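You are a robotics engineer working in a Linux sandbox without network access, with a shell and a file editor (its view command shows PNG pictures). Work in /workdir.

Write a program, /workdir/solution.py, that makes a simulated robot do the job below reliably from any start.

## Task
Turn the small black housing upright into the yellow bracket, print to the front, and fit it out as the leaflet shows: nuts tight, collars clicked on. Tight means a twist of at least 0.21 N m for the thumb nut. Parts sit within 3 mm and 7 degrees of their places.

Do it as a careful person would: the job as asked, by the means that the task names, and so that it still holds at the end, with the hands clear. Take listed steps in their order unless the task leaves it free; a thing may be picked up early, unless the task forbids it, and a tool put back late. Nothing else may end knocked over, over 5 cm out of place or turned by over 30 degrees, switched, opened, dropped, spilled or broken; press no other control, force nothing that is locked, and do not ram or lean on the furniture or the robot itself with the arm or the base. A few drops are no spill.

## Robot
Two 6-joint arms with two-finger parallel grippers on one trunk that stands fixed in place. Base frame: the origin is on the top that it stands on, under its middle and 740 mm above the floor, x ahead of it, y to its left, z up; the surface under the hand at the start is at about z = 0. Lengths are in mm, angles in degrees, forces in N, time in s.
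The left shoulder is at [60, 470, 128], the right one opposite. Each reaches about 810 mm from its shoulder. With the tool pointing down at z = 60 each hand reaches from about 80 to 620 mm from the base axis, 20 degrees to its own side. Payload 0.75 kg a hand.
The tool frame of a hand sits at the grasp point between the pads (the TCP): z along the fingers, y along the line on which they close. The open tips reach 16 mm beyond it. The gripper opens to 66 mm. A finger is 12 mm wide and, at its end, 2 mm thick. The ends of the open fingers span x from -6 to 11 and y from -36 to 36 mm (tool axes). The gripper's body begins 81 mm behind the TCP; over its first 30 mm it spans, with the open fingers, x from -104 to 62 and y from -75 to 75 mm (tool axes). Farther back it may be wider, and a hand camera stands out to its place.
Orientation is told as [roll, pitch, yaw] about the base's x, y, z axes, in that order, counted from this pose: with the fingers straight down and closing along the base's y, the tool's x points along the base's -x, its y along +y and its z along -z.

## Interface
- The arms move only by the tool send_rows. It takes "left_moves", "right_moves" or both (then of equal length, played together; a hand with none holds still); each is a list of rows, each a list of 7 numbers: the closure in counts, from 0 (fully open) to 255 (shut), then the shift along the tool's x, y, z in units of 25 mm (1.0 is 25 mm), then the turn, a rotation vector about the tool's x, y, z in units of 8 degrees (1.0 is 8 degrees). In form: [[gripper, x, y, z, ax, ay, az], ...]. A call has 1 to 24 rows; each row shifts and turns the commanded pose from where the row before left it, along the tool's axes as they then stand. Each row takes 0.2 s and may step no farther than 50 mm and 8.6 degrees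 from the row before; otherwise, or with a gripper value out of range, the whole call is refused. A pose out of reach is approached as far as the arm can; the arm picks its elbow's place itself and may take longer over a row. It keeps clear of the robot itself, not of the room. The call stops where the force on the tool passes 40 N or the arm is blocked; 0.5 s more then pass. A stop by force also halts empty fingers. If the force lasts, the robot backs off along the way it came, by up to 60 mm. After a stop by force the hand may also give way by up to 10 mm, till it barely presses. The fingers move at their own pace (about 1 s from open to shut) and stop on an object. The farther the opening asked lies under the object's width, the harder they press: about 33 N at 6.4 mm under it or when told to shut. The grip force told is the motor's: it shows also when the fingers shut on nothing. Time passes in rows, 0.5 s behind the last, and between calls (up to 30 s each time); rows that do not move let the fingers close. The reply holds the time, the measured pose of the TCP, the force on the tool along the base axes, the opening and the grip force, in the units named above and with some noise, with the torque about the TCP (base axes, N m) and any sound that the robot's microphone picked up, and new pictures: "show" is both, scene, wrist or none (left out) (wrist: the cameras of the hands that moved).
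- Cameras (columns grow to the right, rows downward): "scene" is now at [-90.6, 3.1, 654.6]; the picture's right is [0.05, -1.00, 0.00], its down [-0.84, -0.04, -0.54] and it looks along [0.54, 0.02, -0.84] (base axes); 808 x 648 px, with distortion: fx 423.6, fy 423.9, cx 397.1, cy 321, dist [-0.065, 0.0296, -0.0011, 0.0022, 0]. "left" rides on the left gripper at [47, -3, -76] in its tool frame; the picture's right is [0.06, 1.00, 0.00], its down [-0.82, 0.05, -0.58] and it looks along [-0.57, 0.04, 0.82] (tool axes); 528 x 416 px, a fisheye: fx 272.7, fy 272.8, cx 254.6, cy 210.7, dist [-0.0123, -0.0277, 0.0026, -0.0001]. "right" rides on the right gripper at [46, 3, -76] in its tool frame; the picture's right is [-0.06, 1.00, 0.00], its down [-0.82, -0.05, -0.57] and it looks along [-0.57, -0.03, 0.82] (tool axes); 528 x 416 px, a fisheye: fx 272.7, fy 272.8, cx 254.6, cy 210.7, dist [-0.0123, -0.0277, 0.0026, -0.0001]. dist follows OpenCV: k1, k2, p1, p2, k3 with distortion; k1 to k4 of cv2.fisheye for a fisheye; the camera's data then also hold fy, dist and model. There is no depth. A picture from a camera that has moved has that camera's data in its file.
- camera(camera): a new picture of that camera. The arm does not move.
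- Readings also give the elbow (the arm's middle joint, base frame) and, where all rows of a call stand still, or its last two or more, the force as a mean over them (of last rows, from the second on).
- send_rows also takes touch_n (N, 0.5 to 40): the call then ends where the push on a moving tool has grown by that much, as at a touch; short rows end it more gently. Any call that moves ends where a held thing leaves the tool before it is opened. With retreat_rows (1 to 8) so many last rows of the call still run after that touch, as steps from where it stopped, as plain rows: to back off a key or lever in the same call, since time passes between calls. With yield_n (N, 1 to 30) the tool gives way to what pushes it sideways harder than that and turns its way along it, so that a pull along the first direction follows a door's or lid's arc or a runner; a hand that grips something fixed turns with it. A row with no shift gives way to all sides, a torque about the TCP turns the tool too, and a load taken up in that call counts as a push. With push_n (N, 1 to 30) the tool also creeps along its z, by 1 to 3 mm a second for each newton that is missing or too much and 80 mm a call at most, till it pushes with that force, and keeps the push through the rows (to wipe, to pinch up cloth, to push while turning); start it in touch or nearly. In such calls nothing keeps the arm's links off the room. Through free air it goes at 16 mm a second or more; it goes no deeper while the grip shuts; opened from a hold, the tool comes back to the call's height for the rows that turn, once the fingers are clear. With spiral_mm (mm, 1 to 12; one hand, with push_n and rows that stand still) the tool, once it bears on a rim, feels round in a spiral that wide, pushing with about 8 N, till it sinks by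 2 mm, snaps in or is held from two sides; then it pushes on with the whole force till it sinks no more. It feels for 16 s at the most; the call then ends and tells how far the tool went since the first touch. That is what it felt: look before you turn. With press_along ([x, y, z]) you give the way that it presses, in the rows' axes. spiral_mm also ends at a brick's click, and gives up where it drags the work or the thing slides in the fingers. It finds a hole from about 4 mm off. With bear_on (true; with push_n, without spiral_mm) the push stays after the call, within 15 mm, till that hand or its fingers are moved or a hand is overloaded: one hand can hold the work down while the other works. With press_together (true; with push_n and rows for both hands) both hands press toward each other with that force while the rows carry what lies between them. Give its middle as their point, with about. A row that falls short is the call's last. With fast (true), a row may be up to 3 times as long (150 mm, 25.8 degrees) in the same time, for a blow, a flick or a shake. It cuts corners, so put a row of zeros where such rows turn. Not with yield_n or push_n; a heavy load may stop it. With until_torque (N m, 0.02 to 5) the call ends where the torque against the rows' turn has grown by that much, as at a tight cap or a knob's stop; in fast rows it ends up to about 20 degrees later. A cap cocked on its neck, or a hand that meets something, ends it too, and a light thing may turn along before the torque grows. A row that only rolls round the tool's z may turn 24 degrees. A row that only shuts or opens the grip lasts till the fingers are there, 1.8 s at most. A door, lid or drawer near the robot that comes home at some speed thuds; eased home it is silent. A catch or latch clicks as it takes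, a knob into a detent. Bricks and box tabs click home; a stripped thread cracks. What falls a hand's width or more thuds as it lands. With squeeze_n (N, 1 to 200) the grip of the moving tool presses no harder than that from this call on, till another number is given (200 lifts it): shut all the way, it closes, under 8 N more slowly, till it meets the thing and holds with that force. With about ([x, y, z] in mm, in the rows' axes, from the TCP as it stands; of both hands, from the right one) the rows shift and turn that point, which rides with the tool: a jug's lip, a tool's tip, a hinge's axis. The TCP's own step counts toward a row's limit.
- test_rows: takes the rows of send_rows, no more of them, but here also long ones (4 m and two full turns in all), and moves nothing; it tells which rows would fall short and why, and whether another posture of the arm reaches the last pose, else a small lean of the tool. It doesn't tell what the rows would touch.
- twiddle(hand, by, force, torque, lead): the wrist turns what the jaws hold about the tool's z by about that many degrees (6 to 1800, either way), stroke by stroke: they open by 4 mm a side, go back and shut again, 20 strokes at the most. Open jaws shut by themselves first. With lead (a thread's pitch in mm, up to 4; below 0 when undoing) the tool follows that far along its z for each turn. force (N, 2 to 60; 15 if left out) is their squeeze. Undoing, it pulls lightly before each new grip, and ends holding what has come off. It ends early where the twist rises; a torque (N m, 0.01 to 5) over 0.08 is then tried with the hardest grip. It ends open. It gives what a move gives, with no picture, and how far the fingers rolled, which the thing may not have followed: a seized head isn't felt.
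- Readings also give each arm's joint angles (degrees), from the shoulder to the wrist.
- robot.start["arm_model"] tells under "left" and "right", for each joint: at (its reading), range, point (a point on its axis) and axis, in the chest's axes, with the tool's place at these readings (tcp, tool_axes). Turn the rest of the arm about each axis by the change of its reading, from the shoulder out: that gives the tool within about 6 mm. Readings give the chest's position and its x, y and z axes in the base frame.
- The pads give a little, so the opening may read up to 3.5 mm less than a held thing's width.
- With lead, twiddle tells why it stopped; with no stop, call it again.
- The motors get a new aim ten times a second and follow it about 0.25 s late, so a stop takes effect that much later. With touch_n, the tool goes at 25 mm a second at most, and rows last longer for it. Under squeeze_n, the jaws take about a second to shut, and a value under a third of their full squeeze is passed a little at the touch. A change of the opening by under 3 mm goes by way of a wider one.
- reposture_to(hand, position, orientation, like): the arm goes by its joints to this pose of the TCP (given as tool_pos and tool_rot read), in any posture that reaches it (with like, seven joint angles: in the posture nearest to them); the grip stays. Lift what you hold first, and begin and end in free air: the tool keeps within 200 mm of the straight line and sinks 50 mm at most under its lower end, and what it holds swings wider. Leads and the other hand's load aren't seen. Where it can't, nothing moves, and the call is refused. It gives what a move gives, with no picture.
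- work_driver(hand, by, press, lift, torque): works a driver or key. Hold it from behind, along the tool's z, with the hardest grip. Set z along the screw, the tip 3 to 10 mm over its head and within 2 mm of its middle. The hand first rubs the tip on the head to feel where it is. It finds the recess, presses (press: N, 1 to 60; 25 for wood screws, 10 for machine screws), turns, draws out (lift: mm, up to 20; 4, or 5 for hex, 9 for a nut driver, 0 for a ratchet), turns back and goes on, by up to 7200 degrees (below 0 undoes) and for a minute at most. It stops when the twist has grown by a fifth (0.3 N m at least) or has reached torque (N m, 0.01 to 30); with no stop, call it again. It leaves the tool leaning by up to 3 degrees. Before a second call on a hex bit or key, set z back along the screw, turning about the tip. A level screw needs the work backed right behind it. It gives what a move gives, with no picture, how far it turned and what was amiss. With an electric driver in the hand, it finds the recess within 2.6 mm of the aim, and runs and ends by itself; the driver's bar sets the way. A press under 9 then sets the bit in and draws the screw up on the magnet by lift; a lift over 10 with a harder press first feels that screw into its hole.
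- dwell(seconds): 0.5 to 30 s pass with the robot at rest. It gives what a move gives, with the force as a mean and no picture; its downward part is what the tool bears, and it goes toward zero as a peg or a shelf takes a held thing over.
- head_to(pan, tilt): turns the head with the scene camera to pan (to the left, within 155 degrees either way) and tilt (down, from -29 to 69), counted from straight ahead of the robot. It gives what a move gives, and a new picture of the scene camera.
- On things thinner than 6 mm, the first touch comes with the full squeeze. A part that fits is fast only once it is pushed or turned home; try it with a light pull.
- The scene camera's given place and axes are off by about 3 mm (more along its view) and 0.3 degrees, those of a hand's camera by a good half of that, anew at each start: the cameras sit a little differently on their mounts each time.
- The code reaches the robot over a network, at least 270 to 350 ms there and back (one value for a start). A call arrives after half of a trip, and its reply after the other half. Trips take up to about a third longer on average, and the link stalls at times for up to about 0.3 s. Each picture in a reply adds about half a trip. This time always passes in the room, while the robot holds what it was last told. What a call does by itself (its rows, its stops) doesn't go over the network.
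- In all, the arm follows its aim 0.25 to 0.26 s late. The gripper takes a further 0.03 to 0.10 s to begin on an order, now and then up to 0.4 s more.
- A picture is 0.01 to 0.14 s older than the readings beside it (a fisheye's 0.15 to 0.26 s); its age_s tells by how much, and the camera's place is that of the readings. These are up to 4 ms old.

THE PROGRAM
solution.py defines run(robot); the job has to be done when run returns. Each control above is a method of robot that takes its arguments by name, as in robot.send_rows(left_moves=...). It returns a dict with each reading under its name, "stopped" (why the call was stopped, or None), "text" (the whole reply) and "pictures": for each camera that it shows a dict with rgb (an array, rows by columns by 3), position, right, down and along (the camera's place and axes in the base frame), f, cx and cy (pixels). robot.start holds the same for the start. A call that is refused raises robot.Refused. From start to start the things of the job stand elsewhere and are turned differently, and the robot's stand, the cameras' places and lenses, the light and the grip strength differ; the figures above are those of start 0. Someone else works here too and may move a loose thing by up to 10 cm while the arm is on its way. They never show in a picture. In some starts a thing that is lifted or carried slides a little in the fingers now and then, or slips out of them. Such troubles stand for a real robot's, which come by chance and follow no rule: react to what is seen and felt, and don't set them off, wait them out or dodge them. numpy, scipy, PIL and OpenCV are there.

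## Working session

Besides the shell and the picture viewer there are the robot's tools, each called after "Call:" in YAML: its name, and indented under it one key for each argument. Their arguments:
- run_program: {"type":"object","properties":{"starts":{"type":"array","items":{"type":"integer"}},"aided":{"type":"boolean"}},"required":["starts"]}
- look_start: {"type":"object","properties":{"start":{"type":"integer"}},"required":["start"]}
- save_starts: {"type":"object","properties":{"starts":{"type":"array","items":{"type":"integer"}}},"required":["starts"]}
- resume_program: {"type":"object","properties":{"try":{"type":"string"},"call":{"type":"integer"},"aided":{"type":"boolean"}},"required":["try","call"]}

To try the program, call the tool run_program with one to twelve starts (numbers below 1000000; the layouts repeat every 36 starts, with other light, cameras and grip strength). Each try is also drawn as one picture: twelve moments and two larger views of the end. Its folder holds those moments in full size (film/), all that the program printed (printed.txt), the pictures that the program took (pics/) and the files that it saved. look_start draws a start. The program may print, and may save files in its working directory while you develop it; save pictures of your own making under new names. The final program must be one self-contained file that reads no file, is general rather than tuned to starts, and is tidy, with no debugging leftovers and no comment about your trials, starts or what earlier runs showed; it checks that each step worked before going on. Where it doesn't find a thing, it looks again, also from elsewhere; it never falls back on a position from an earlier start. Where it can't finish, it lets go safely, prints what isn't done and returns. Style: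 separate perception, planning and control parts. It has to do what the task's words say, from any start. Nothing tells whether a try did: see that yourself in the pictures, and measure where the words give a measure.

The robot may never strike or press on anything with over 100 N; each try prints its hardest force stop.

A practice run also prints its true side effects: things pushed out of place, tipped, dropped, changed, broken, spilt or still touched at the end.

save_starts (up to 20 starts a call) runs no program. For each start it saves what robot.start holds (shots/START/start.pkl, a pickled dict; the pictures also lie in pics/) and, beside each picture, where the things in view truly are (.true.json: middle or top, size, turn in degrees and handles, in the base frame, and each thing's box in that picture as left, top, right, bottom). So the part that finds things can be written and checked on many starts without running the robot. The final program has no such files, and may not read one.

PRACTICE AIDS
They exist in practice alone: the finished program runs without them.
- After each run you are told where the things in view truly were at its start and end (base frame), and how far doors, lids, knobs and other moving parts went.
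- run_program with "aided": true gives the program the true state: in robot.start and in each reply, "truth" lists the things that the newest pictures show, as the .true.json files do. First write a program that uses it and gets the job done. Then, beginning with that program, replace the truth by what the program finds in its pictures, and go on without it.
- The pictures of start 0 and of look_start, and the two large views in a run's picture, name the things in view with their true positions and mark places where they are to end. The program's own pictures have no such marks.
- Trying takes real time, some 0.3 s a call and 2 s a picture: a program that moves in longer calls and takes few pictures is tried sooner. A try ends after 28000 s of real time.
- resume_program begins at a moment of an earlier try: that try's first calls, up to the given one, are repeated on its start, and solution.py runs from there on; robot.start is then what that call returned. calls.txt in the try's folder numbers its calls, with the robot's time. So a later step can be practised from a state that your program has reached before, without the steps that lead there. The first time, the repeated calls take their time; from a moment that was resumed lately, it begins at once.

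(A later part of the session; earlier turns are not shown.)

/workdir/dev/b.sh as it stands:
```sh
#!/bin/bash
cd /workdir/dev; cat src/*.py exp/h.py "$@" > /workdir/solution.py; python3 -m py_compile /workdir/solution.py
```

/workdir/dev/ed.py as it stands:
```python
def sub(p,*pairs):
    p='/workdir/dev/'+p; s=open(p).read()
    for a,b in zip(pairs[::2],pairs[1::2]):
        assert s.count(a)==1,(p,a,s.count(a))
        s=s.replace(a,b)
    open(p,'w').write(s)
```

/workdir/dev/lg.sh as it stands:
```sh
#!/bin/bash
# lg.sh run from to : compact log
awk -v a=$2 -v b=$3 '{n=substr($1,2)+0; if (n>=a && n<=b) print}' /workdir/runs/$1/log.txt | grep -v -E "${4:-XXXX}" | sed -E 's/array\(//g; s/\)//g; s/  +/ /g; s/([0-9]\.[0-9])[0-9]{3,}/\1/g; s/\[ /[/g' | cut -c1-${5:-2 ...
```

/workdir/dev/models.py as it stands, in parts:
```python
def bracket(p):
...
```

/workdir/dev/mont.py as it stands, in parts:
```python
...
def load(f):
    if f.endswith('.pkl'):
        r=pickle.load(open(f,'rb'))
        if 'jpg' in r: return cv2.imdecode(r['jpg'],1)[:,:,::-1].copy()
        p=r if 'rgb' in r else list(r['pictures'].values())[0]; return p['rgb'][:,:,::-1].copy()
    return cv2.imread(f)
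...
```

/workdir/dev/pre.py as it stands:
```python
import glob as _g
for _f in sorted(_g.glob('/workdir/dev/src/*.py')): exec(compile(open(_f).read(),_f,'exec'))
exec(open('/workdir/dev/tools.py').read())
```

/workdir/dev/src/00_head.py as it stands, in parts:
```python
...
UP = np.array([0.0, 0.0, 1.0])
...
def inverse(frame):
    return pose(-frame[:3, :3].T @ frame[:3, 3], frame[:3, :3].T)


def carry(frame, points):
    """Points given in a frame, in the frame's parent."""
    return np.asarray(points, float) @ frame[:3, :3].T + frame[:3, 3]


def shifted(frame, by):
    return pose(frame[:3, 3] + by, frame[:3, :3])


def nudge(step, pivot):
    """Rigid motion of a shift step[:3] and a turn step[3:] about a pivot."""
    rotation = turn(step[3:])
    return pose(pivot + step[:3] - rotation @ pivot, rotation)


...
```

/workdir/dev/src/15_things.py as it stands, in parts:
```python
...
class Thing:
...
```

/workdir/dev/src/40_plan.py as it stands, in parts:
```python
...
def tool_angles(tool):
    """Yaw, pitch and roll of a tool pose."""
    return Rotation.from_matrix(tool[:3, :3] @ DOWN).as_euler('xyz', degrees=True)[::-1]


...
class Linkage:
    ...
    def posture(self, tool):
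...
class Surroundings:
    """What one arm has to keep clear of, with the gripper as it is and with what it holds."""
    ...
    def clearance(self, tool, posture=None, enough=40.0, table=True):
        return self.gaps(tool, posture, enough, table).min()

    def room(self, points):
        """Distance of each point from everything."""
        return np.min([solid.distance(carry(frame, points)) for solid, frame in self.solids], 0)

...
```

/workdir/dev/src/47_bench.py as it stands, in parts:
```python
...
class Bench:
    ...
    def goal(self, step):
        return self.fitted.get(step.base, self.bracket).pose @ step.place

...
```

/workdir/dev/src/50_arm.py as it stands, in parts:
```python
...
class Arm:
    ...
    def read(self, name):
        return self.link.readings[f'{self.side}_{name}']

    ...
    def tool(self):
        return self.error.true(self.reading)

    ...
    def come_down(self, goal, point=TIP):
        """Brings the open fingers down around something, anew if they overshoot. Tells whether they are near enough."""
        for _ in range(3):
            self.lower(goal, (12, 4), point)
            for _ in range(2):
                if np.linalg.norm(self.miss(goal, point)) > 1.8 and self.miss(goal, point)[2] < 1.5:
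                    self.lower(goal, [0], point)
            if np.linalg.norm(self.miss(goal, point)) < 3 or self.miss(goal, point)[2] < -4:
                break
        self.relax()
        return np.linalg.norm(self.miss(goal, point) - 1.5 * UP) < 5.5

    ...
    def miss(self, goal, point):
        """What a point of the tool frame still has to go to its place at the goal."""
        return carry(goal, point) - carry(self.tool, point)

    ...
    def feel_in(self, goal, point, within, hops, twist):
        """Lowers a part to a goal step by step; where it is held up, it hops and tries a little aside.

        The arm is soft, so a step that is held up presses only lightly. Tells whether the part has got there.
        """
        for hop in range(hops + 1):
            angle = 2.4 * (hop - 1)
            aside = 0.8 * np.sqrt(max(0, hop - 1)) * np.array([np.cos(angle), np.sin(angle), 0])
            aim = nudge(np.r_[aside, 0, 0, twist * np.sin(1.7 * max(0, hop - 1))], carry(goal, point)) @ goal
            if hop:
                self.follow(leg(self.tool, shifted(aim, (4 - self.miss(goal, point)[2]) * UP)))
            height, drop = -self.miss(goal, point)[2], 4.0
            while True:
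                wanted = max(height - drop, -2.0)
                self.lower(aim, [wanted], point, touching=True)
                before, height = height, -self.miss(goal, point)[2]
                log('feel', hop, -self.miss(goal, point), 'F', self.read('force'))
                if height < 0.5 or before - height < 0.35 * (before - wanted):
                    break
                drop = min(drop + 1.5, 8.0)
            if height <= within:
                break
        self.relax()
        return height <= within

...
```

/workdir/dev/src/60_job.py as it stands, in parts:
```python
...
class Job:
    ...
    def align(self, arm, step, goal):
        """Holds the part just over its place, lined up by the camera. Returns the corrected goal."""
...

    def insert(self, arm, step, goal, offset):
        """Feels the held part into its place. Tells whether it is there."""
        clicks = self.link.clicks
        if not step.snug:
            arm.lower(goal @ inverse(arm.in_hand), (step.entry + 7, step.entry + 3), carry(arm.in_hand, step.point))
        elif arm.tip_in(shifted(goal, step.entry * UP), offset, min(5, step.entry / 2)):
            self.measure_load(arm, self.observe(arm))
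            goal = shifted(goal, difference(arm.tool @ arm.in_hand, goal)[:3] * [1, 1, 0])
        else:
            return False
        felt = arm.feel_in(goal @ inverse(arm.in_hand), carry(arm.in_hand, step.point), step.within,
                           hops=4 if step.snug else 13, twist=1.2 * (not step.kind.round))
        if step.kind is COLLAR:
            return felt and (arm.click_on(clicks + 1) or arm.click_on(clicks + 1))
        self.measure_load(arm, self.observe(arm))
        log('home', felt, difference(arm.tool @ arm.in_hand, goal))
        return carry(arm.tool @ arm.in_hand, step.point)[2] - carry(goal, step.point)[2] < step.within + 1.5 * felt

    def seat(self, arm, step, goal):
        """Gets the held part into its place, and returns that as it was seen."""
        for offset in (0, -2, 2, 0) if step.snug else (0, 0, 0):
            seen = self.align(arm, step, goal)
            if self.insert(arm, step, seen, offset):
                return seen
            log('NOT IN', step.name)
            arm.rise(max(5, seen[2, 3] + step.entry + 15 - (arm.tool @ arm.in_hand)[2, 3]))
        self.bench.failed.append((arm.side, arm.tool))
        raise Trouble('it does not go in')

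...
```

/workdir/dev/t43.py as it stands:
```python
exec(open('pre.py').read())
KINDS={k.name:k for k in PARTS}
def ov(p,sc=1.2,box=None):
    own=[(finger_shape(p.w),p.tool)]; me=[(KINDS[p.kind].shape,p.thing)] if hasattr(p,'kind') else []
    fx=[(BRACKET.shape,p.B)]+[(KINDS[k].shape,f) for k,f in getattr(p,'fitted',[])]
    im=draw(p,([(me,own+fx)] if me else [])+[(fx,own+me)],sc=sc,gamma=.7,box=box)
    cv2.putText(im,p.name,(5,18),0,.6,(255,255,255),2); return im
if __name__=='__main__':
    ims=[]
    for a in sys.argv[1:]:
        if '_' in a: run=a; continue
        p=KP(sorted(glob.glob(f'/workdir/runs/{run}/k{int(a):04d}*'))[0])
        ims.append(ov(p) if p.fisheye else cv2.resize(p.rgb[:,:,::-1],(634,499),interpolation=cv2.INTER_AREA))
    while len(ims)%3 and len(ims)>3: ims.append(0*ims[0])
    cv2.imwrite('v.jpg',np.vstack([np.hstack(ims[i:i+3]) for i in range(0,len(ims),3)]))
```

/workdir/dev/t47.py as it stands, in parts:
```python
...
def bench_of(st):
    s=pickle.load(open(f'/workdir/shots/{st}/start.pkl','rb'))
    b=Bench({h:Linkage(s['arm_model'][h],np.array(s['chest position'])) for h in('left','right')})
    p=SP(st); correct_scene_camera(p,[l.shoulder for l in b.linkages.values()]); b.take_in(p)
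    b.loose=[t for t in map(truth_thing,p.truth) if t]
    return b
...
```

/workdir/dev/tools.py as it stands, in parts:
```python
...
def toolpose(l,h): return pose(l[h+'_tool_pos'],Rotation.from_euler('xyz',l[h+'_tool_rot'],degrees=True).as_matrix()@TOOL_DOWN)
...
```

```bash
cd /workdir/dev; cat > /tmp/e.py <<'E'
from ed import sub
sub('src/50_arm.py',
'''        The arm is soft, so a step that is held up presses only lightly. Tells whether the part has got there.
        """
        for hop in range(hops + 1):
            angle = 2.4 * (hop - 1)
            aside = 0.8 * np.sqrt(max(0, hop - 1)) * np.array([np.cos(angle), np.sin(angle), 0])
            aim = nudge(np.r_[aside, 0, 0, twist * np.sin(1.7 * max(0, hop - 1))], carry(goal, point)) @ goal
            if hop:
                self.follow''',
'''        `hops` are the numbers of the places to try, along a spiral. The arm is soft, so a step that is held up presses
        only lightly. Tells whether the part has got there.
        """
        for count, hop in enumerate((0, *hops)):
            aside = 0.8 * np.sqrt(hop) * np.array([np.cos(2.4 * hop), np.sin(2.4 * hop), 0])
            aim = nudge(np.r_[aside, 0, 0, twist * np.sin(1.7 * hop)], carry(goal, point)) @ goal
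            if count:
                self.follow''')
sub('src/60_job.py',
'''    def insert(self, arm, step, goal, offset):''', '''    def insert(self, arm, step, goal, attempt):''',
'''shifted(goal, step.entry * UP), offset, min''', '''shifted(goal, step.entry * UP), (0, -2, 2, 0)[attempt], min''',
'''                           hops=4 if step.snug else 13, twist''', '''                           hops=range(4) if step.snug else range(4 * attempt, 4 * attempt + 6), twist''',
'''        for offset in (0, -2, 2, 0) if step.snug else (0, 0, 0):
            seen = self.align(arm, step, goal)
            if self.insert(arm, step, seen, offset):''',
'''        for attempt in range(4):
            seen = self.align(arm, step, goal)
            if self.insert(arm, step, seen, attempt):''')
E
PYTHONPATH=. python3 /tmp/e.py; ./b.sh /dev/null; grep -E 'TROUBLE|NOT IN' ../runs/034_start{94,95,96,97,99,100,124}/log.txt | cut -c9-140;  ./lg.sh 034_start94 0 900 'zzz' 140 | grep -B14 -A8 'did not get hold'
```

```text
034_start94/log.txt:[132] TROUBLE fit the left toe clamp the fingers did not get hold of the toe clamp
034_start95/log.txt:[35] TROUBLE fit the housing the housing is not where it was
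034_start95/log.txt:[270] TROUBLE fit the left thumb nut the thumb nut has slipped out of the fingers
034_start100/log.txt:[291] TROUBLE fit the left thumb nut the thumb nut has slipped out of the fingers
034_start100/log.txt:[401] NOT IN left thumb nut
034_start124/log.txt:[103] TROUBLE fit the right toe clamp the toe clamp has slipped out of the fingers
034_start124/log.txt:[213] TROUBLE fit the right thumb nut the thumb nut has slipped out of the fingers
034_start124/log.txt:[500] TROUBLE fit the slider the slider has slipped out of the fingers
034_start124/log.txt:[541] TROUBLE fit the slider it is not seen in its place
[122] in place 0.91 105 [-0.5 1.1 -0.7 -0.3 0. -0.1]
[122] confirm right toe clamp True
[122] TASK fit the left toe clamp t 253.6 cpu 76
[124] SURVEY collar[386. -225.] collar[288. -234.] mb nut[316. -318.] mb nut[132. -239.] spring[474. 437.]L spout[202. -244.] spout[272. -14
[124] PLAN left toe clamp [431.1 91.5 0. ] [('left', [0., 12., 0.], [304.1, 138.2, 60.6], 16]
[127] localise 0.87 72 [0.4 -0.3 0.5 0.2 0. 0.2]
[127] silhouettes [0.93]
[127] edges 1 0.91 0.91 112 [-0.3 -0.5 -0.2 -0. -0. 0.5]
[127] measure toe clamp [-0.3 -0.5 -0.2 -0. -0. 0.5]
[128] lower 12 [-0.1 -0.6 2.2] [-0.4 0. -0.2]
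[129] lower 4 [-0.4 -1.1 2.3] [-0.7 -0.9 -0.1]
[130] lower 0 [0.6 -0.2 3.5] [-1.5 -1.2 -0.7]
[131] lower 0 [-0.2 -0.8 5.7] [-1.6 -1.6 -0.7]
[132] closed 41.5 [0.4 -0.2 -4.6 1.9 1.5 -0.2]
[132] TROUBLE fit the left toe clamp the fingers did not get hold of the toe clamp
[136] SURVEY collar[386. -225.] collar[288. -234.] mb nut[132. -239.] mb nut[316. -318.] spring[474. 437.]L spout[202. -244.] spout[272. -14
[136] PLAN left toe clamp [430.8 91. -0.2] [('left', [180., 0., 0.], [490., 260., 0.], 7, ('left', [0., 12., 0.], [304.1, 138.2, 60.6], 15]
[139] localise 0.77 35 [-0.5 -0.1 0.1 0.1 0. 0.2]
[139] silhouettes [0.93, 0.92]
[139] edges 1 0.9 0.9 132 [-0.3 -1.3 0.2 0.1 -0. 0.1]
[139] edges 1 0.9 0.9 132 [-0.3 -1.3 0.2 0.1 -0. -0.9]
[139] measure toe clamp [-0.3 1.6 0.2 0.1 -0. 0.1]
[140] lower 12 [-1. 0.5 -2.6] [0. -0.2 -0. ]
```

```bash
cd /workdir/dev; cat > t77.py <<'E'
exec(open('t47.py').read().split("if __name__")[0])
b=bench_of(22); b.loose=[]
for s in b.steps[:2]: b.fitted[s.name]=Thing(s.kind,b.goal(s))
p=KP('/workdir/runs/034_start94/k0127_measure.pkl')
C=pickle.load(open('/workdir/runs/034_start94/calls.pkl','rb'))['calls']
err=p.tool@inverse(p.reading)
for k,name,a,r in C[125:133]:
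    if name!='send_rows': continue
    T=err@toolpose(r,'left'); names={'bracket':b.bracket.body,'leaflet':b.leaflet.body,**{k:t.body for k,t in b.fitted.items()}}
    print(k,T[:3,3].round(),tool_angles(T).round(),r['left_force'],{k[:8]:round(c,1) for k,body in names.items() if (c:=Surroundings(b.linkages['left'],[body],42).clearance(T,table=False))<30})
S=Surroundings(b.linkages['left'],[b.fitted['housing'].body],42); pts=carry(T,S.spheres[:,:3]); d=S.room(pts)-S.spheres[:,3]; i=np.argsort(d)[:3]; print(S.spheres[i],d[i])
print(b.linkages['left'].posture(T).joints, b.linkages['left'].posture(T).points[3])
E
python3 t77.py
```

```text
126 [429.  73.  47.] [-101.   13.   -1.] [4.4, -4.1, 0.3] {'housing': np.float64(23.5)}
128 [426.  70.  33.] [-100.   12.    0.] [5.0, -7.0, 0.6] {'housing': np.float64(19.1)}
129 [426.  69.  26.] [-100.   11.    1.] [5.8, -6.5, -0.5] {'housing': np.float64(18.2)}
130 [426.  71.  23.] [-99.  11.   2.] [4.6, -5.9, -0.4] {'housing': np.float64(17.8)}
131 [426.  70.  25.] [-99.  10.   2.] [3.7, -6.7, -0.6] {'bracket': np.float64(29.6), 'housing': np.float64(17.0)}
132 [426.  71.  24.] [-99.  10.   2.] [1.5, -1.8, -0.9] {'bracket': np.float64(29.5), 'housing': np.float64(16.9)}
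133 [426.  70.  24.] [-99.  10.   2.] [2.7, -2.1, -0.6] {'bracket': np.float64(29.6), 'housing': np.float64(17.0)}
[[-12.76 -63.   -93.    16.  ]
 [ 12.76 -63.   -93.    16.  ]
 [-25.   -57.   -65.     3.24]] [16.99 21.12 35.34]
[-50.75  48.95  52.47   8.81  84.04  47.49] [414.06  36.82 220.64]
```

```bash
cd /workdir/dev; cat > /tmp/e.py <<'E'
from ed import sub
sub('src/50_arm.py', "            if np.linalg.norm(self.miss(goal, point)) < 3 or self.miss(goal, point)[2] < -4:\n", "            if np.linalg.norm(self.miss(goal, point)) < 3:\n",
 "anew if they overshoot", "anew if they miss")
E
PYTHONPATH=. python3 /tmp/e.py; ./b.sh /dev/null; python3 off.py 29 2>&1 | cut -c1-200
```

```text
29 OK 0 rows 1382 cpu 69 relays [' clamp', 'mb nut'] hard [] clear [] strokes [('r', 168.0), ('l', 66.0)]
```

Call:
run_program:
  starts: [101,102,103,104,105,106,107,123,128,206]

```text
start 101: the program ran to its end; ended at 1498 s after 729 calls; force stops 0; side effects: none; picture: runs/035_start101/film.png
truly, at the start (base frame, mm): small black housing middle [211.0, 284.0, 19.0], turned -81.0 degrees; green spring middle [232.0, 418.0, 23.0], turned 66.0 degrees; white slider middle [309.0, 129.0, 7.0], turned 100.0 degrees; toe clamp middle [372.0, -269.0, 6.0], turned -123.0 degrees; grey hose spout middle [337.0, 58.0, 25.0], turned 36.0 degrees; toe clamp middle [482.0, -348.0, 6.0], turned -143.0 degrees; grey hose spout middle [164.0, -204.0, 25.0], turned -65.0 degrees; thumb nut middle [167.0, -279.0, 8.0], turned -65.0 degrees; orange collar middle [305.0, -237.0, 10.0], turned -89.0 degrees; thumb nut middle [232.0, -298.0, 8.0], turned -160.0 degrees; orange collar middle [312.0, -357.0, 10.0], turned -117.0 degrees; leaflet middle [484.0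, -2.0, 133.0], turned -92.0 degrees
truly, at the end (base frame, mm): small black housing middle [206.0, 1.0, 99.0], turned -90.0 degrees; toe clamp middle [204.0, 87.0, 66.0], turned 90.0 degrees; grey hose spout middle [206.0, 31.0, 197.0], turned 21.0 degrees; toe clamp middle [206.0, -88.0, 66.0], turned -90.0 degrees; grey hose spout middle [206.0, -29.0, 142.0], turned -66.0 degrees; thumb nut middle [205.0, -105.0, 80.0], turned -84.0 degrees; orange collar middle [206.0, -29.0, 129.0], turned -60.0 degrees; thumb nut middle [205.0, 105.0, 80.0], turned -104.0 degrees; orange collar middle [206.0, 31.0, 184.0], turned 153.0 degrees
Could not fit the right toe clamp: the toe clamp has shifted too far in the fingers.
The cable guide is assembled.

start 102: the program ran to its end; ended at 1359 s after 677 calls; force stops 0; side effects: none; picture: runs/035_start102/film.png
truly, at the start (base frame, mm): small black housing middle [244.0, 316.0, 19.0], turned -124.0 degrees; green spring middle [481.0, 360.0, 23.0], turned 126.0 degrees; white slider middle [406.0, 146.0, 7.0], turned 80.0 degrees; toe clamp middle [302.0, -401.0, 6.0], turned -99.0 degrees; grey hose spout middle [156.0, -252.0, 25.0], turned 25.0 degrees; toe clamp middle [136.0, -37.0, 6.0], turned 46.0 degrees; grey hose spout middle [370.0, -381.0, 25.0], turned -155.0 degrees; thumb nut middle [194.0, -189.0, 8.0], turned -16.0 degrees; orange collar middle [333.0, -270.0, 10.0], turned 27.0 degrees; thumb nut middle [280.0, -163.0, 8.0], turned -78.0 degrees; orange collar middle [380.0, -197.0, 10.0], turned -107.0 degrees; leaflet middle [603.0, -63.0, 133.0], turned -85.0 degrees
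truly, at the end (base frame, mm): small black housing middle [305.0, 51.0, 99.0], turned -90.0 degrees; green spring middle [305.0, 81.0, 135.0], turned 89.0 degrees; white slider middle [305.0, 81.0, 164.0], turned 68.0 degrees; toe clamp middle [305.0, 137.0, 66.0], turned 90.0 degrees; grey hose spout middle [304.0, 81.0, 197.0], turned -174.0 degrees; toe clamp middle [306.0, -36.0, 66.0], turned -90.0 degrees; grey hose spout middle [304.0, 21.0, 142.0], turned -109.0 degrees; thumb nut middle [305.0, -55.0, 80.0], turned -50.0 degrees; orange collar middle [305.0, 81.0, 184.0], turned -140.0 degrees; thumb nut middle [305.0, 155.0, 80.0], turned -67.0 degrees; orange collar middle [305.0, 21.0, 129.0], turned -95.0 degrees
The cable guide is assembled.

start 103: the program ran to its end; ended at 1306 s after 666 calls; force stops 0; side effects: none; picture: runs/035_start103/film.png
truly, at the start (base frame, mm): small black housing middle [257.0, 334.0, 19.0], turned -102.0 degrees; green spring middle [336.0, 471.0, 23.0], turned -16.0 degrees; white slider middle [103.0, 266.0, 7.0], turned -125.0 degrees; toe clamp middle [364.0, -12.0, 6.0], turned -136.0 degrees; grey hose spout middle [525.0, -140.0, 25.0], turned -166.0 degrees; toe clamp middle [237.0, -326.0, 6.0], turned -72.0 degrees; grey hose spout middle [113.0, 31.0, 25.0], turned 146.0 degrees; thumb nut middle [145.0, -118.0, 8.0], turned -62.0 degrees; orange collar middle [215.0, -234.0, 10.0], turned -68.0 degrees; thumb nut middle [203.0, -143.0, 8.0], turned -58.0 degrees; orange collar middle [465.0, -131.0, 10.0], turned -82.0 degrees; leaflet middle [559.0, 218.0, 133.0], turned -92.0 degrees
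truly, at the end (base frame, mm): small black housing middle [255.0, 100.0, 99.0], turned -90.0 degrees; toe clamp middle [254.0, 12.0, 66.0], turned -90.0 degrees; grey hose spout middle [255.0, 130.0, 197.0], turned -109.0 degrees; toe clamp middle [255.0, 188.0, 66.0], turned 90.0 degrees; grey hose spout middle [255.0, 70.0, 142.0], turned 176.0 degrees; thumb nut middle [255.0, -5.0, 80.0], turned -111.0 degrees; orange collar middle [255.0, 70.0, 129.0], turned 157.0 degrees; thumb nut middle [255.0, 205.0, 80.0], turned 163.0 degrees; orange collar middle [255.0, 130.0, 184.0], turned -37.0 degrees; leaflet middle [559.0, 218.0, 133.0], turned -92.0 degrees
The cable guide is assembled.

start 104: the program ran to its end; ended at 1248 s after 626 calls; force stops 0; side effects: none; picture: runs/035_start104/film.png
truly, at the start (base frame, mm): small black housing middle [255.0, 275.0, 19.0], turned -95.0 degrees; green spring middle [30.0, 109.0, 23.0], turned 153.0 degrees; white slider middle [405.0, 330.0, 7.0], turned 49.0 degrees; toe clamp middle [129.0, -167.0, 6.0], turned 61.0 degrees; grey hose spout middle [410.0, 38.0, 25.0], turned 80.0 degrees; toe clamp middle [-4.0, -221.0, 6.0], turned 112.0 degrees; grey hose spout middle [334.0, -19.0, 25.0], turned 84.0 degrees; thumb nut middle [164.0, -275.0, 8.0], turned -88.0 degrees; orange collar middle [311.0, -126.0, 10.0], turned -57.0 degrees; thumb nut middle [228.0, -269.0, 8.0], turned -98.0 degrees; orange collar middle [389.0, -323.0, 10.0], turned -81.0 degrees; leaflet middle [545.0, 48.0, 133.0], turned -91.0 degrees
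truly, at the end (base frame, mm): small black housing middle [205.0, 50.0, 99.0], turned -90.0 degrees; toe clamp middle [205.0, 137.0, 66.0], turned 89.0 degrees; grey hose spout middle [206.0, 80.0, 197.0], turned 50.0 degrees; toe clamp middle [205.0, -37.0, 66.0], turned -92.0 degrees; grey hose spout middle [205.0, 20.0, 142.0], turned 99.0 degrees; thumb nut middle [205.0, -55.0, 80.0], turned -119.0 degrees; orange collar middle [205.0, 20.0, 129.0], turned -42.0 degrees; thumb nut middle [205.0, 155.0, 80.0], turned -59.0 degrees; orange collar middle [205.0, 80.0, 184.0], turned 129.0 degrees
The cable guide is assembled.

start 105: the program ran to its end; ended at 1235 s after 647 calls; force stops 0; side effects: none; picture: runs/035_start105/film.png
truly, at the start (base frame, mm): small black housing middle [268.0, 241.0, 19.0], turned -103.0 degrees; green spring middle [-26.0, 126.0, 23.0], turned 77.0 degrees; white slider middle [8.0, 273.0, 7.0], turned -84.0 degrees; toe clamp middle [58.0, -325.0, 6.0], turned -117.0 degrees; grey hose spout middle [318.0, -201.0, 25.0], turned -114.0 degrees; toe clamp middle [-14.0, -156.0, 6.0], turned -7.0 degrees; grey hose spout middle [66.0, -58.0, 25.0], turned -150.0 degrees; thumb nut middle [15.0, -227.0, 8.0], turned -51.0 degrees; orange collar middle [422.0, -205.0, 10.0], turned -114.0 degrees; thumb nut middle [232.0, -281.0, 8.0], turned -80.0 degrees; orange collar middle [333.0, -317.0, 10.0], turned 1.0 degrees; leaflet middle [535.0, 59.0, 133.0], turned -82.0 degrees
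truly, at the end (base frame, mm): small black housing middle [205.0, 0.0, 99.0], turned -90.0 degrees; toe clamp middle [205.0, 88.0, 66.0], turned 90.0 degrees; grey hose spout middle [205.0, -30.0, 142.0], turned -86.0 degrees; toe clamp middle [204.0, -88.0, 66.0], turned -90.0 degrees; grey hose spout middle [205.0, 29.0, 197.0], turned -151.0 degrees; thumb nut middle [205.0, 105.0, 80.0], turned -114.0 degrees; orange collar middle [205.0, -30.0, 129.0], turned -69.0 degrees; thumb nut middle [205.0, -105.0, 80.0], turned -83.0 degrees; orange collar middle [205.0, 30.0, 184.0], turned -88.0 degrees
The cable guide is assembled.

start 106: the program ran to its end; ended at 1241 s after 650 calls; force stops 0; side effects: none; picture: runs/035_start106/film.png
truly, at the start (base frame, mm): small black housing middle [150.0, 248.0, 19.0], turned -75.0 degrees; green spring middle [451.0, 86.0, 23.0], turned 166.0 degrees; white slider middle [327.0, 289.0, 7.0], turned 84.0 degrees; toe clamp middle [110.0, -128.0, 6.0], turned 58.0 degrees; grey hose spout middle [357.0, -311.0, 25.0], turned -98.0 degrees; toe clamp middle [428.0, -64.0, 6.0], turned -31.0 degrees; grey hose spout middle [388.0, 67.0, 25.0], turned 11.0 degrees; thumb nut middle [216.0, -235.0, 8.0], turned -107.0 degrees; orange collar middle [398.0, -179.0, 10.0], turned -74.0 degrees; thumb nut middle [192.0, -324.0, 8.0], turned 101.0 degrees; orange collar middle [291.0, -334.0, 10.0], turned -72.0 degrees; leaflet middle [601.0, 94.0, 133.0], turned -93.0 degrees
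truly, at the end (base frame, mm): small black housing middle [255.0, 0.0, 99.0], turned -90.0 degrees; toe clamp middle [254.0, -86.0, 66.0], turned -90.0 degrees; grey hose spout middle [256.0, -30.0, 142.0], turned -52.0 degrees; toe clamp middle [256.0, 86.0, 66.0], turned 90.0 degrees; grey hose spout middle [255.0, 31.0, 197.0], turned -7.0 degrees; thumb nut middle [255.0, 105.0, 80.0], turned -96.0 degrees; orange collar middle [256.0, -30.0, 129.0], turned -59.0 degrees; thumb nut middle [255.0, -105.0, 80.0], turned 32.0 degrees; orange collar middle [255.0, 30.0, 184.0], turned -176.0 degrees
The cable guide is assembled.

start 107: the program ran to its end; ended at 1627 s after 749 calls; force stops 4, the hardest at 43 N; side effects: none; picture: runs/035_start107/film.png
truly, at the start (base frame, mm): small black housing middle [226.0, 213.0, 19.0], turned -94.0 degrees; green spring middle [25.0, 93.0, 23.0], turned 26.0 degrees; white slider middle [91.0, 46.0, 7.0], turned 33.0 degrees; toe clamp middle [26.0, -241.0, 6.0], turned -39.0 degrees; grey hose spout middle [158.0, -246.0, 25.0], turned -177.0 degrees; toe clamp middle [332.0, -3.0, 6.0], turned 45.0 degrees; grey hose spout middle [392.0, -159.0, 25.0], turned -92.0 degrees; thumb nut middle [233.0, -317.0, 8.0], turned -89.0 degrees; orange collar middle [221.0, -398.0, 10.0], turned 96.0 degrees; thumb nut middle [132.0, -302.0, 8.0], turned -9.0 degrees; orange collar middle [427.0, -320.0, 10.0], turned -112.0 degrees; leaflet middle [538.0, -49.0, 133.0], turned -89.0 degrees
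truly, at the end (base frame, mm): small black housing middle [205.0, -50.0, 99.0], turned -90.0 degrees; green spring middle [205.0, -20.0, 135.0], turned 24.0 degrees; white slider middle [204.0, -21.0, 164.0], turned 49.0 degrees; toe clamp middle [204.0, -137.0, 66.0], turned -91.0 degrees; grey hose spout middle [205.0, -20.0, 197.0], turned -164.0 degrees; toe clamp middle [205.0, 36.0, 66.0], turned 90.0 degrees; grey hose spout middle [204.0, -80.0, 142.0], turned -63.0 degrees; thumb nut middle [205.0, -155.0, 80.0], turned -92.0 degrees; orange collar middle [205.0, -20.0, 184.0], turned -99.0 degrees; thumb nut middle [205.0, 55.0, 80.0], turned 26.0 degrees; orange collar middle [205.0, -80.0, 129.0], turned -53.0 degrees
Could not fit the housing: the housing has slipped out of the fingers.
solution.py:2238: UserWarning: Gimbal lock detected. Setting third angle to zero since it is not possible to uniquely determine all angles.
  arm, goal = self.bring(step)
Could not fit the housing: the housing is not where it was.
Could not fit the housing: the arm was stopped on its way.
The cable guide is assembled.

start 123: the program ran to its end; ended at 1747 s after 842 calls; force stops 5, the hardest at 43 N; side effects: none; picture: runs/035_start123/film.png
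truly, at the start (base frame, mm): small black housing middle [272.0, 285.0, 19.0], turned -90.0 degrees; green spring middle [157.0, 164.0, 23.0], turned 162.0 degrees; white slider middle [429.0, 313.0, 7.0], turned 47.0 degrees; toe clamp middle [346.0, -54.0, 6.0], turned -101.0 degrees; grey hose spout middle [429.0, 228.0, 25.0], turned 8.0 degrees; toe clamp middle [209.0, -383.0, 6.0], turned 167.0 degrees; grey hose spout middle [374.0, 159.0, 25.0], turned -156.0 degrees; thumb nut middle [102.0, -218.0, 8.0], turned -54.0 degrees; orange collar middle [378.0, -196.0, 10.0], turned -97.0 degrees; thumb nut middle [251.0, -267.0, 8.0], turned -161.0 degrees; orange collar middle [435.0, -293.0, 10.0], turned -156.0 degrees; leaflet middle [607.0, 76.0, 133.0], turned -94.0 degrees
truly, at the end (base frame, mm): small black housing middle [255.0, 51.0, 99.0], turned -90.0 degrees; toe clamp middle [254.0, -36.0, 66.0], turned -90.0 degrees; grey hose spout middle [254.0, 81.0, 197.0], turned -22.0 degrees; toe clamp middle [255.0, 136.0, 66.0], turned 90.0 degrees; grey hose spout middle [254.0, 20.0, 142.0], turned -171.0 degrees; thumb nut middle [255.0, 155.0, 80.0], turned 26.0 degrees; orange collar middle [255.0, 21.0, 129.0], turned -67.0 degrees; thumb nut middle [255.0, -55.0, 80.0], turned -165.0 degrees; orange collar middle [254.0, 81.0, 184.0], turned -110.0 degrees
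Could not fit the left thumb nut: the thumb nut has slipped out of the fingers.
Could not fit the left thumb nut: the thumb nut has slipped out of the fingers.
Could not fit the left thumb nut: the fingers did not get hold of the thumb nut.
Could not fit the left thumb nut: the fingers did not get hold of the thumb nut.
Could not fit the tall collar: the arm was stopped on its way.
Could not fit the tall collar: the arm was stopped on its way.
The cable guide is assembled.

start 128: the program ran to its end; ended at 1681 s after 873 calls; force stops 0; side effects: none; picture: runs/035_start128/film.png
truly, at the start (base frame, mm): small black housing middle [276.0, 218.0, 19.0], turned -95.0 degrees; green spring middle [294.0, 332.0, 23.0], turned -61.0 degrees; white slider middle [172.0, 354.0, 7.0], turned 159.0 degrees; toe clamp middle [167.0, -333.0, 6.0], turned 96.0 degrees; grey hose spout middle [38.0, -86.0, 25.0], turned 147.0 degrees; toe clamp middle [355.0, -35.0, 6.0], turned 125.0 degrees; grey hose spout middle [276.0, -235.0, 25.0], turned 11.0 degrees; thumb nut middle [198.0, -199.0, 8.0], turned -112.0 degrees; orange collar middle [344.0, -281.0, 10.0], turned -121.0 degrees; thumb nut middle [221.0, -363.0, 8.0], turned 116.0 degrees; orange collar middle [427.0, -375.0, 10.0], turned -69.0 degrees; leaflet middle [607.0, -10.0, 133.0], turned -94.0 degrees
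truly, at the end (base frame, mm): small black housing middle [255.0, 0.0, 99.0], turned -90.0 degrees; toe clamp middle [255.0, -88.0, 66.0], turned -90.0 degrees; grey hose spout middle [255.0, 30.0, 197.0], turned 165.0 degrees; toe clamp middle [255.0, 88.0, 66.0], turned 90.0 degrees; grey hose spout middle [256.0, -31.0, 142.0], turned 39.0 degrees; thumb nut middle [255.0, 105.0, 80.0], turned -115.0 degrees; orange collar middle [255.0, 30.0, 184.0], turned 129.0 degrees; thumb nut middle [255.0, -105.0, 80.0], turned 128.0 degrees; orange collar middle [255.0, -30.0, 129.0], turned -24.0 degrees
Could not fit the housing: the housing has slipped out of the fingers.
Could not fit the housing: the housing is not where it was.
Could not fit the housing: the housing is not where it was.
Could not fit the housing: the housing is not where it was.
Could not fit the tall collar: it does not go in.
The cable guide is assembled.

start 206: the program ran to its end; ended at 1584 s after 879 calls; force stops 0; side effects: none; picture: runs/035_start206/film.png
truly, at the start (base frame, mm): small black housing middle [109.0, 273.0, 19.0], turned -74.0 degrees; green spring middle [257.0, -78.0, 23.0], turned 163.0 degrees; white slider middle [299.0, 66.0, 7.0], turned -87.0 degrees; toe clamp middle [-85.0, -270.0, 6.0], turned -50.0 degrees; grey hose spout middle [273.0, -28.0, 25.0], turned -34.0 degrees; toe clamp middle [-91.0, -22.0, 6.0], turned 45.0 degrees; grey hose spout middle [250.0, -320.0, 25.0], turned 9.0 degrees; thumb nut middle [169.0, -207.0, 8.0], turned -95.0 degrees; orange collar middle [228.0, -215.0, 10.0], turned 70.0 degrees; thumb nut middle [119.0, -352.0, 8.0], turned -56.0 degrees; orange collar middle [342.0, -318.0, 10.0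], turned 101.0 degrees; leaflet middle [467.0, 4.0, 133.0], turned -88.0 degrees
truly, at the end (base frame, mm): small black housing middle [156.0, 1.0, 99.0], turned -90.0 degrees; green spring middle [155.0, 30.0, 135.0], turned -168.0 degrees; white slider middle [155.0, 31.0, 164.0], turned -98.0 degrees; toe clamp middle [156.0, -87.0, 66.0], turned -90.0 degrees; grey hose spout middle [156.0, -29.0, 142.0], turned -22.0 degrees; toe clamp middle [156.0, 88.0, 66.0], turned 90.0 degrees; grey hose spout middle [156.0, 30.0, 197.0], turned 37.0 degrees; thumb nut middle [155.0, -105.0, 80.0], turned -68.0 degrees; orange collar middle [156.0, 31.0, 184.0], turned 84.0 degrees; thumb nut middle [155.0, 105.0, 80.0], turned -81.0 degrees; orange collar middle [156.0, -29.0, 129.0], turned 145.0 degrees
The cable guide is assembled.
```

```bash
cd /workdir/dev; n=$(grep -m1 'TASK fit the right toe' ../runs/035_start107/log.txt | sed -E 's/\[([0-9]+)\].*/\1/'); ./lg.sh 035_start107 30 $n 'patch|localise|feel' 210 | sed -E 's/SURVEY (.*ousing\[[^]]*\]L?).*/SURVEY \1/' | cut -c1-170
```

```text
[30] calibrate right [46.2 3.9 -77.6] 0.94 348 [0.6 -0.2 0.9 0. -0.2 0.1]
[30] TASK take stock t 64.5 cpu 16
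[30] TASK fit the housing t 64.5 cpu 16
[32] SURVEY ousing[226. 212.]L
[32] PLAN housing [139.4 216.7 18.7] [('left', [0., -48., 0.], [130., 200., 0.], 11, ('left', [0., -10., 0.], [204.2, -49.9, 12. ], 7]
[35] edges 0 0.88 0.88 285 [-1.7 0.1 0.5 0.2 -0.2 -0.4]
[35] measure housing [-1.7 0.6 0.3 0.2 -0.2 -0.4]
[36] lower 12 [-0.3 1.3 0.7] [0.1 0.2 0.1]
[37] lower 4 [-0.2 1.1 -0. ] [0.1 0.2 0.1]
[38] lower 0 [-1.2 0.1 -0.6] [-0.4 0.3 -0.4]
[40] closed 41.5 [0.5 0.5 1.2 -0.5 0. -0.1]
[43] load 0.6 [0.2 -0.3 0. ] [-0.1 0.6 0.3]
[44] ! stopped in row 22 (left hand: the held thing left the tool; the commanded pose is now the measured one
[44] TROUBLE fit the housing the housing has slipped out of the fingers
[49] SURVEY ousing[141. 319.]L
[49] PLAN housing [141. 231.9 18.7] [('left', [0., 90., -0.], [170. , 133. , 18.7], 10, ('left', [180., -48., 0.], [70., -140., 0.], 13, ('right', [0., -10., 0.], [204.2,
[52] edges 0 0.04 0.04 214 [1.2 0.6 0. -0. -0. 0.8]
[52] TROUBLE fit the housing the housing is not where it was
[56] SURVEY ousing[124. 286.]L
[56] PLAN housing [128.9 199.3 18.7] [('left', [0., 90., -0.], [174.6, 133.1, 18.7], 5, ('left', [180., -48., 0.], [70., -140., 0.], 14, ('right', [0., -10., 0.], [204.2,
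[59] edges 0 0.62 0.62 195 [-1.3 0.7 0.8 0.4 -0. -0.6]
[59] measure housing [-2.1 0.7 0.3 0.4 -0. -0.6]
[60] lower 12 [1.2 0.3 -0.2] [-0.4 0.1 0.4]
[61] ! stopped in row 2 (left hand: the force on the tool passed its limit at 43 N (the readings are from after the stop; the commanded pose is now the mea
[61] lower 4 [1.2 -2. 7.3] [0. -0.6 0.7]
[62] ! stopped in row 2 (left hand: the force on the tool passed its limit at 42 N (the readings are from after the stop; the commanded pose is now the mea
[62] lower 0 [0.9 -4.5 11.4] [-0.2 -1.3 0.9]
[63] ! stopped in row 2 (left hand: the force on the tool passed its limit at 41 N (the readings are from after the stop; the commanded pose is now the mea
[63] lower 0 [0.9 -2.3 11.3] [0.1 -0.9 0.7]
[64] lower 12 [-0.2 2.6 0.6] [-0.1 0.7 -0. ]
[65] lower 4 [0. 1. 3.2] [0. 0.3 0.1]
[66] lower 0 [-0.5 1. -0.8] [0. -0.1 -0.5]
[68] closed 41.0 [0.4 -1.2 1.1 0.1 -0. -0.7]
[71] load 0.64 [-3.3 0.1 -2.6] [0.1 -0. -0. ]
[74] load 0.64 [-0.6 0.3 -0. ] [-0. 0. 0.2]
[75] lower 14 [-1.5 -0.1 0.2] [0.1 0.2 -0.3]
[76] lower 6 [-0.2 -0.7 -1.1] [0. 0.2 -0.2]
[77] down [0.2 -0.5 2.7 0.2 -0.1 0. ] [0.6, -1.9, 1.6]
[80] PLAN housing [174.8 132.7 18.7] [('left', [180., -48., 0.], [70., -140., 0.], 14, ('right', [0., -10., 0.], [204.2, -49.9, 12. ], 7]
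[82] ! left hand out of reach, approached as far as the arm can: row 4 (row 4: the arm would meet the robot's body; short by 15.0 mm and 1.0 degrees
[82] TROUBLE fit the housing the arm was stopped on its way
[86] SURVEY ousing[173. 218.]L
[86] PLAN housing [177.7 131.2 18.7] [('left', [0., 48., 0.], [70., -140., 0.], 18, ('right', [0., -10., 0.], [204.2, -49.9, 12. ], 7]
[89] edges 0 0.69 0.69 202 [-0.6 0.6 1. 0.3 0.1 -0.3]
[89] measure housing [-1. 0.6 0.6 0.3 0.1 -0.3]
[90] lower 12 [1.7 0.1 -1.6] [-0.3 0.2 -0.3]
[91] lower 4 [-0.3 -0.7 1.9] [-0.2 0.1 -0.3]
[92] lower 0 [0.2 0. -0.3] [0.1 0.1 0.3]
[94] closed 41.6 [-1.9 0.5 -1. 0.3 0.6 0.4]
[97] load 0.39 [-0.5 -0.2 -0.3] [-0.1 -0.1 -0. ]
[101] load 0.69 [0.6 -0.4 0.1] [0.6 0.6 0.4]
[102] lower 14 [1.8 -1.2 -0.7] [0.1 -0.2 0. ]
[103] lower 6 [-0.6 -0.6 -2.7] [-0.3 -0.2 -0.1]
[104] down [-1.6 -1.6 2.4 0. 0.4 0.3] [-0.5, 2.0, 1.3]
[107] PLAN housing [68.4 -141.6 0. ] [('right', [0., -10., 0.], [204.2, -49.9, 12. ], 7]
[112] edges 1 0.57 0.57 330 [2.2 0.4 0.4 -0.1 -0.2 0. ]
[112] measure housing [2.4 0.3 0.4 -0.1 -0.2 0. ]
[113] lower 12 [1.4 2. 1. ] [0.1 -0. 0.5]
[114] lower 4 [0.5 -0.8 -1.6] [0.2 0.3 0.1]
[115] lower 0 [-0.4 -1.1 -1.7] [0.2 0.4 -0. ]
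[117] closed 41.2 [-0.2 0.9 2.3 0.4 0. 0. ]
[120] load 0.07 [0.1 -0. 0.2] [0.1 -0.4 0.1]
[123] load 0.14 [0.4 0. -0.1] [-0.1 2.5 0.2]
[124] lower 58.0 [0.8 5.8 10.1] [-1.5 -0.1 0.3]
[125] lower 52.0 [0.8 3.4 10.7] [-1.7 -0.6 0.3]
[127] load 0.17 [0.6 -0. 0. ] [-0. 2.5 0.1]
[128] ! stopped in row 3 (right hand: the force on the tool passed its limit at 42 N (the readings are from after the stop; the commanded pose is now the me
[128] lower 47.0 [1.1 1.5 11.2] [-1.3 -0.8 0.2]
[129] lower 43.0 [1.3 3.6 14.7] [-1.9 -0.7 0.2]
[130] lower 53.7 [1.3 3.8 5.4] [-0.9 -0.4 -0. ]
[132] lower 55.4 [0.2 -0.6 2.9] [0.3 0.1 0.1]
[134] lower 54.9 [-0.5 -3.7 -2.6] [0.9 0.3 -0. ]
[135] lower 46.8 [-2. 2.6 2. ] [-0.4 -0. -0.3]
[136] lower 41.8 [-1.8 5. 6.2] [-1.2 -0.2 -0.4]
[138] lower 42.6 [-3.1 3.2 3. ] [-0.7 -0. 0. ]
[140] lower 40.6 [-0.9 1.8 3. ] [0. 0. -0.2]
[142] lower 39.5 [1.6 -0.9 4. ] [-0.1 -0.1 -0.1]
[144] lower 40.0 [-1.4 -2.4 3.7] [0.5 0.3 -0.2]
[147] load 0.48 [1.2 0. 5.7] [0.1 -8.9 0.2]
[147] home False [19.6 -4.5 39.5 -0.6 -8.5 1.1]
[147] NOT IN housing
[151] load 0.57 [1. -0.1 6.6] [0.4 -7.4 0.2]
[152] lower 58.0 [-0.6 -1. -0.7] [-0. 0. 0.1]
[153] lower 52.0 [-0.6 -1.2 -0.2] [0.1 0. 0.1]
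[155] load 0.57 [0.7 -0.4 6.1] [0.1 -7. 0.2]
[156] lower 47.0 [0.5 2.3 0.3] [-0.3 0. 0.1]
[157] lower 43.0 [1.4 -0.5 -1.3] [0.4 -0.1 -0.1]
[158] lower 37.6 [0.8 -1. -0.7] [0.7 -0. -0.2]
[159] lower 31.4 [0.7 -0.4 -1.7] [0.7 0. -0.2]
[160] lower 22.7 [0.3 -0.3 0.2] [1.1 0.1 0.1]
[161] lower 14.9 [0.4 -0.4 -0.2] [1.3 0.3 0. ]
[162] lower 6.8 [0. -1.4 -1.2] [1.5 0.3 -0. ]
[163] lower -2.0 [0. -0.6 3.6] [1.2 0.2 -0. ]
[164] lower -2.0 [0.1 -0.3 3.5] [1.1 0.2 -0. ]
[167] load 0.48 [0.5 0.1 3.1] [-0. -8. 0.6]
[167] home True [2.6 0.8 4.6 -0.9 -0.8 -0.4]
[172] in place 0.59 286 [0.5 0.1 -0.1 -0.1 -0.2 -0.5]
[172] confirm housing True
[172] TASK fit the right toe clamp t 585.9 cpu 308
```

```bash
cd /workdir/dev; python3 t43.py 035_start107 52 59 112 120 123 127
```

```text
(no output)
```

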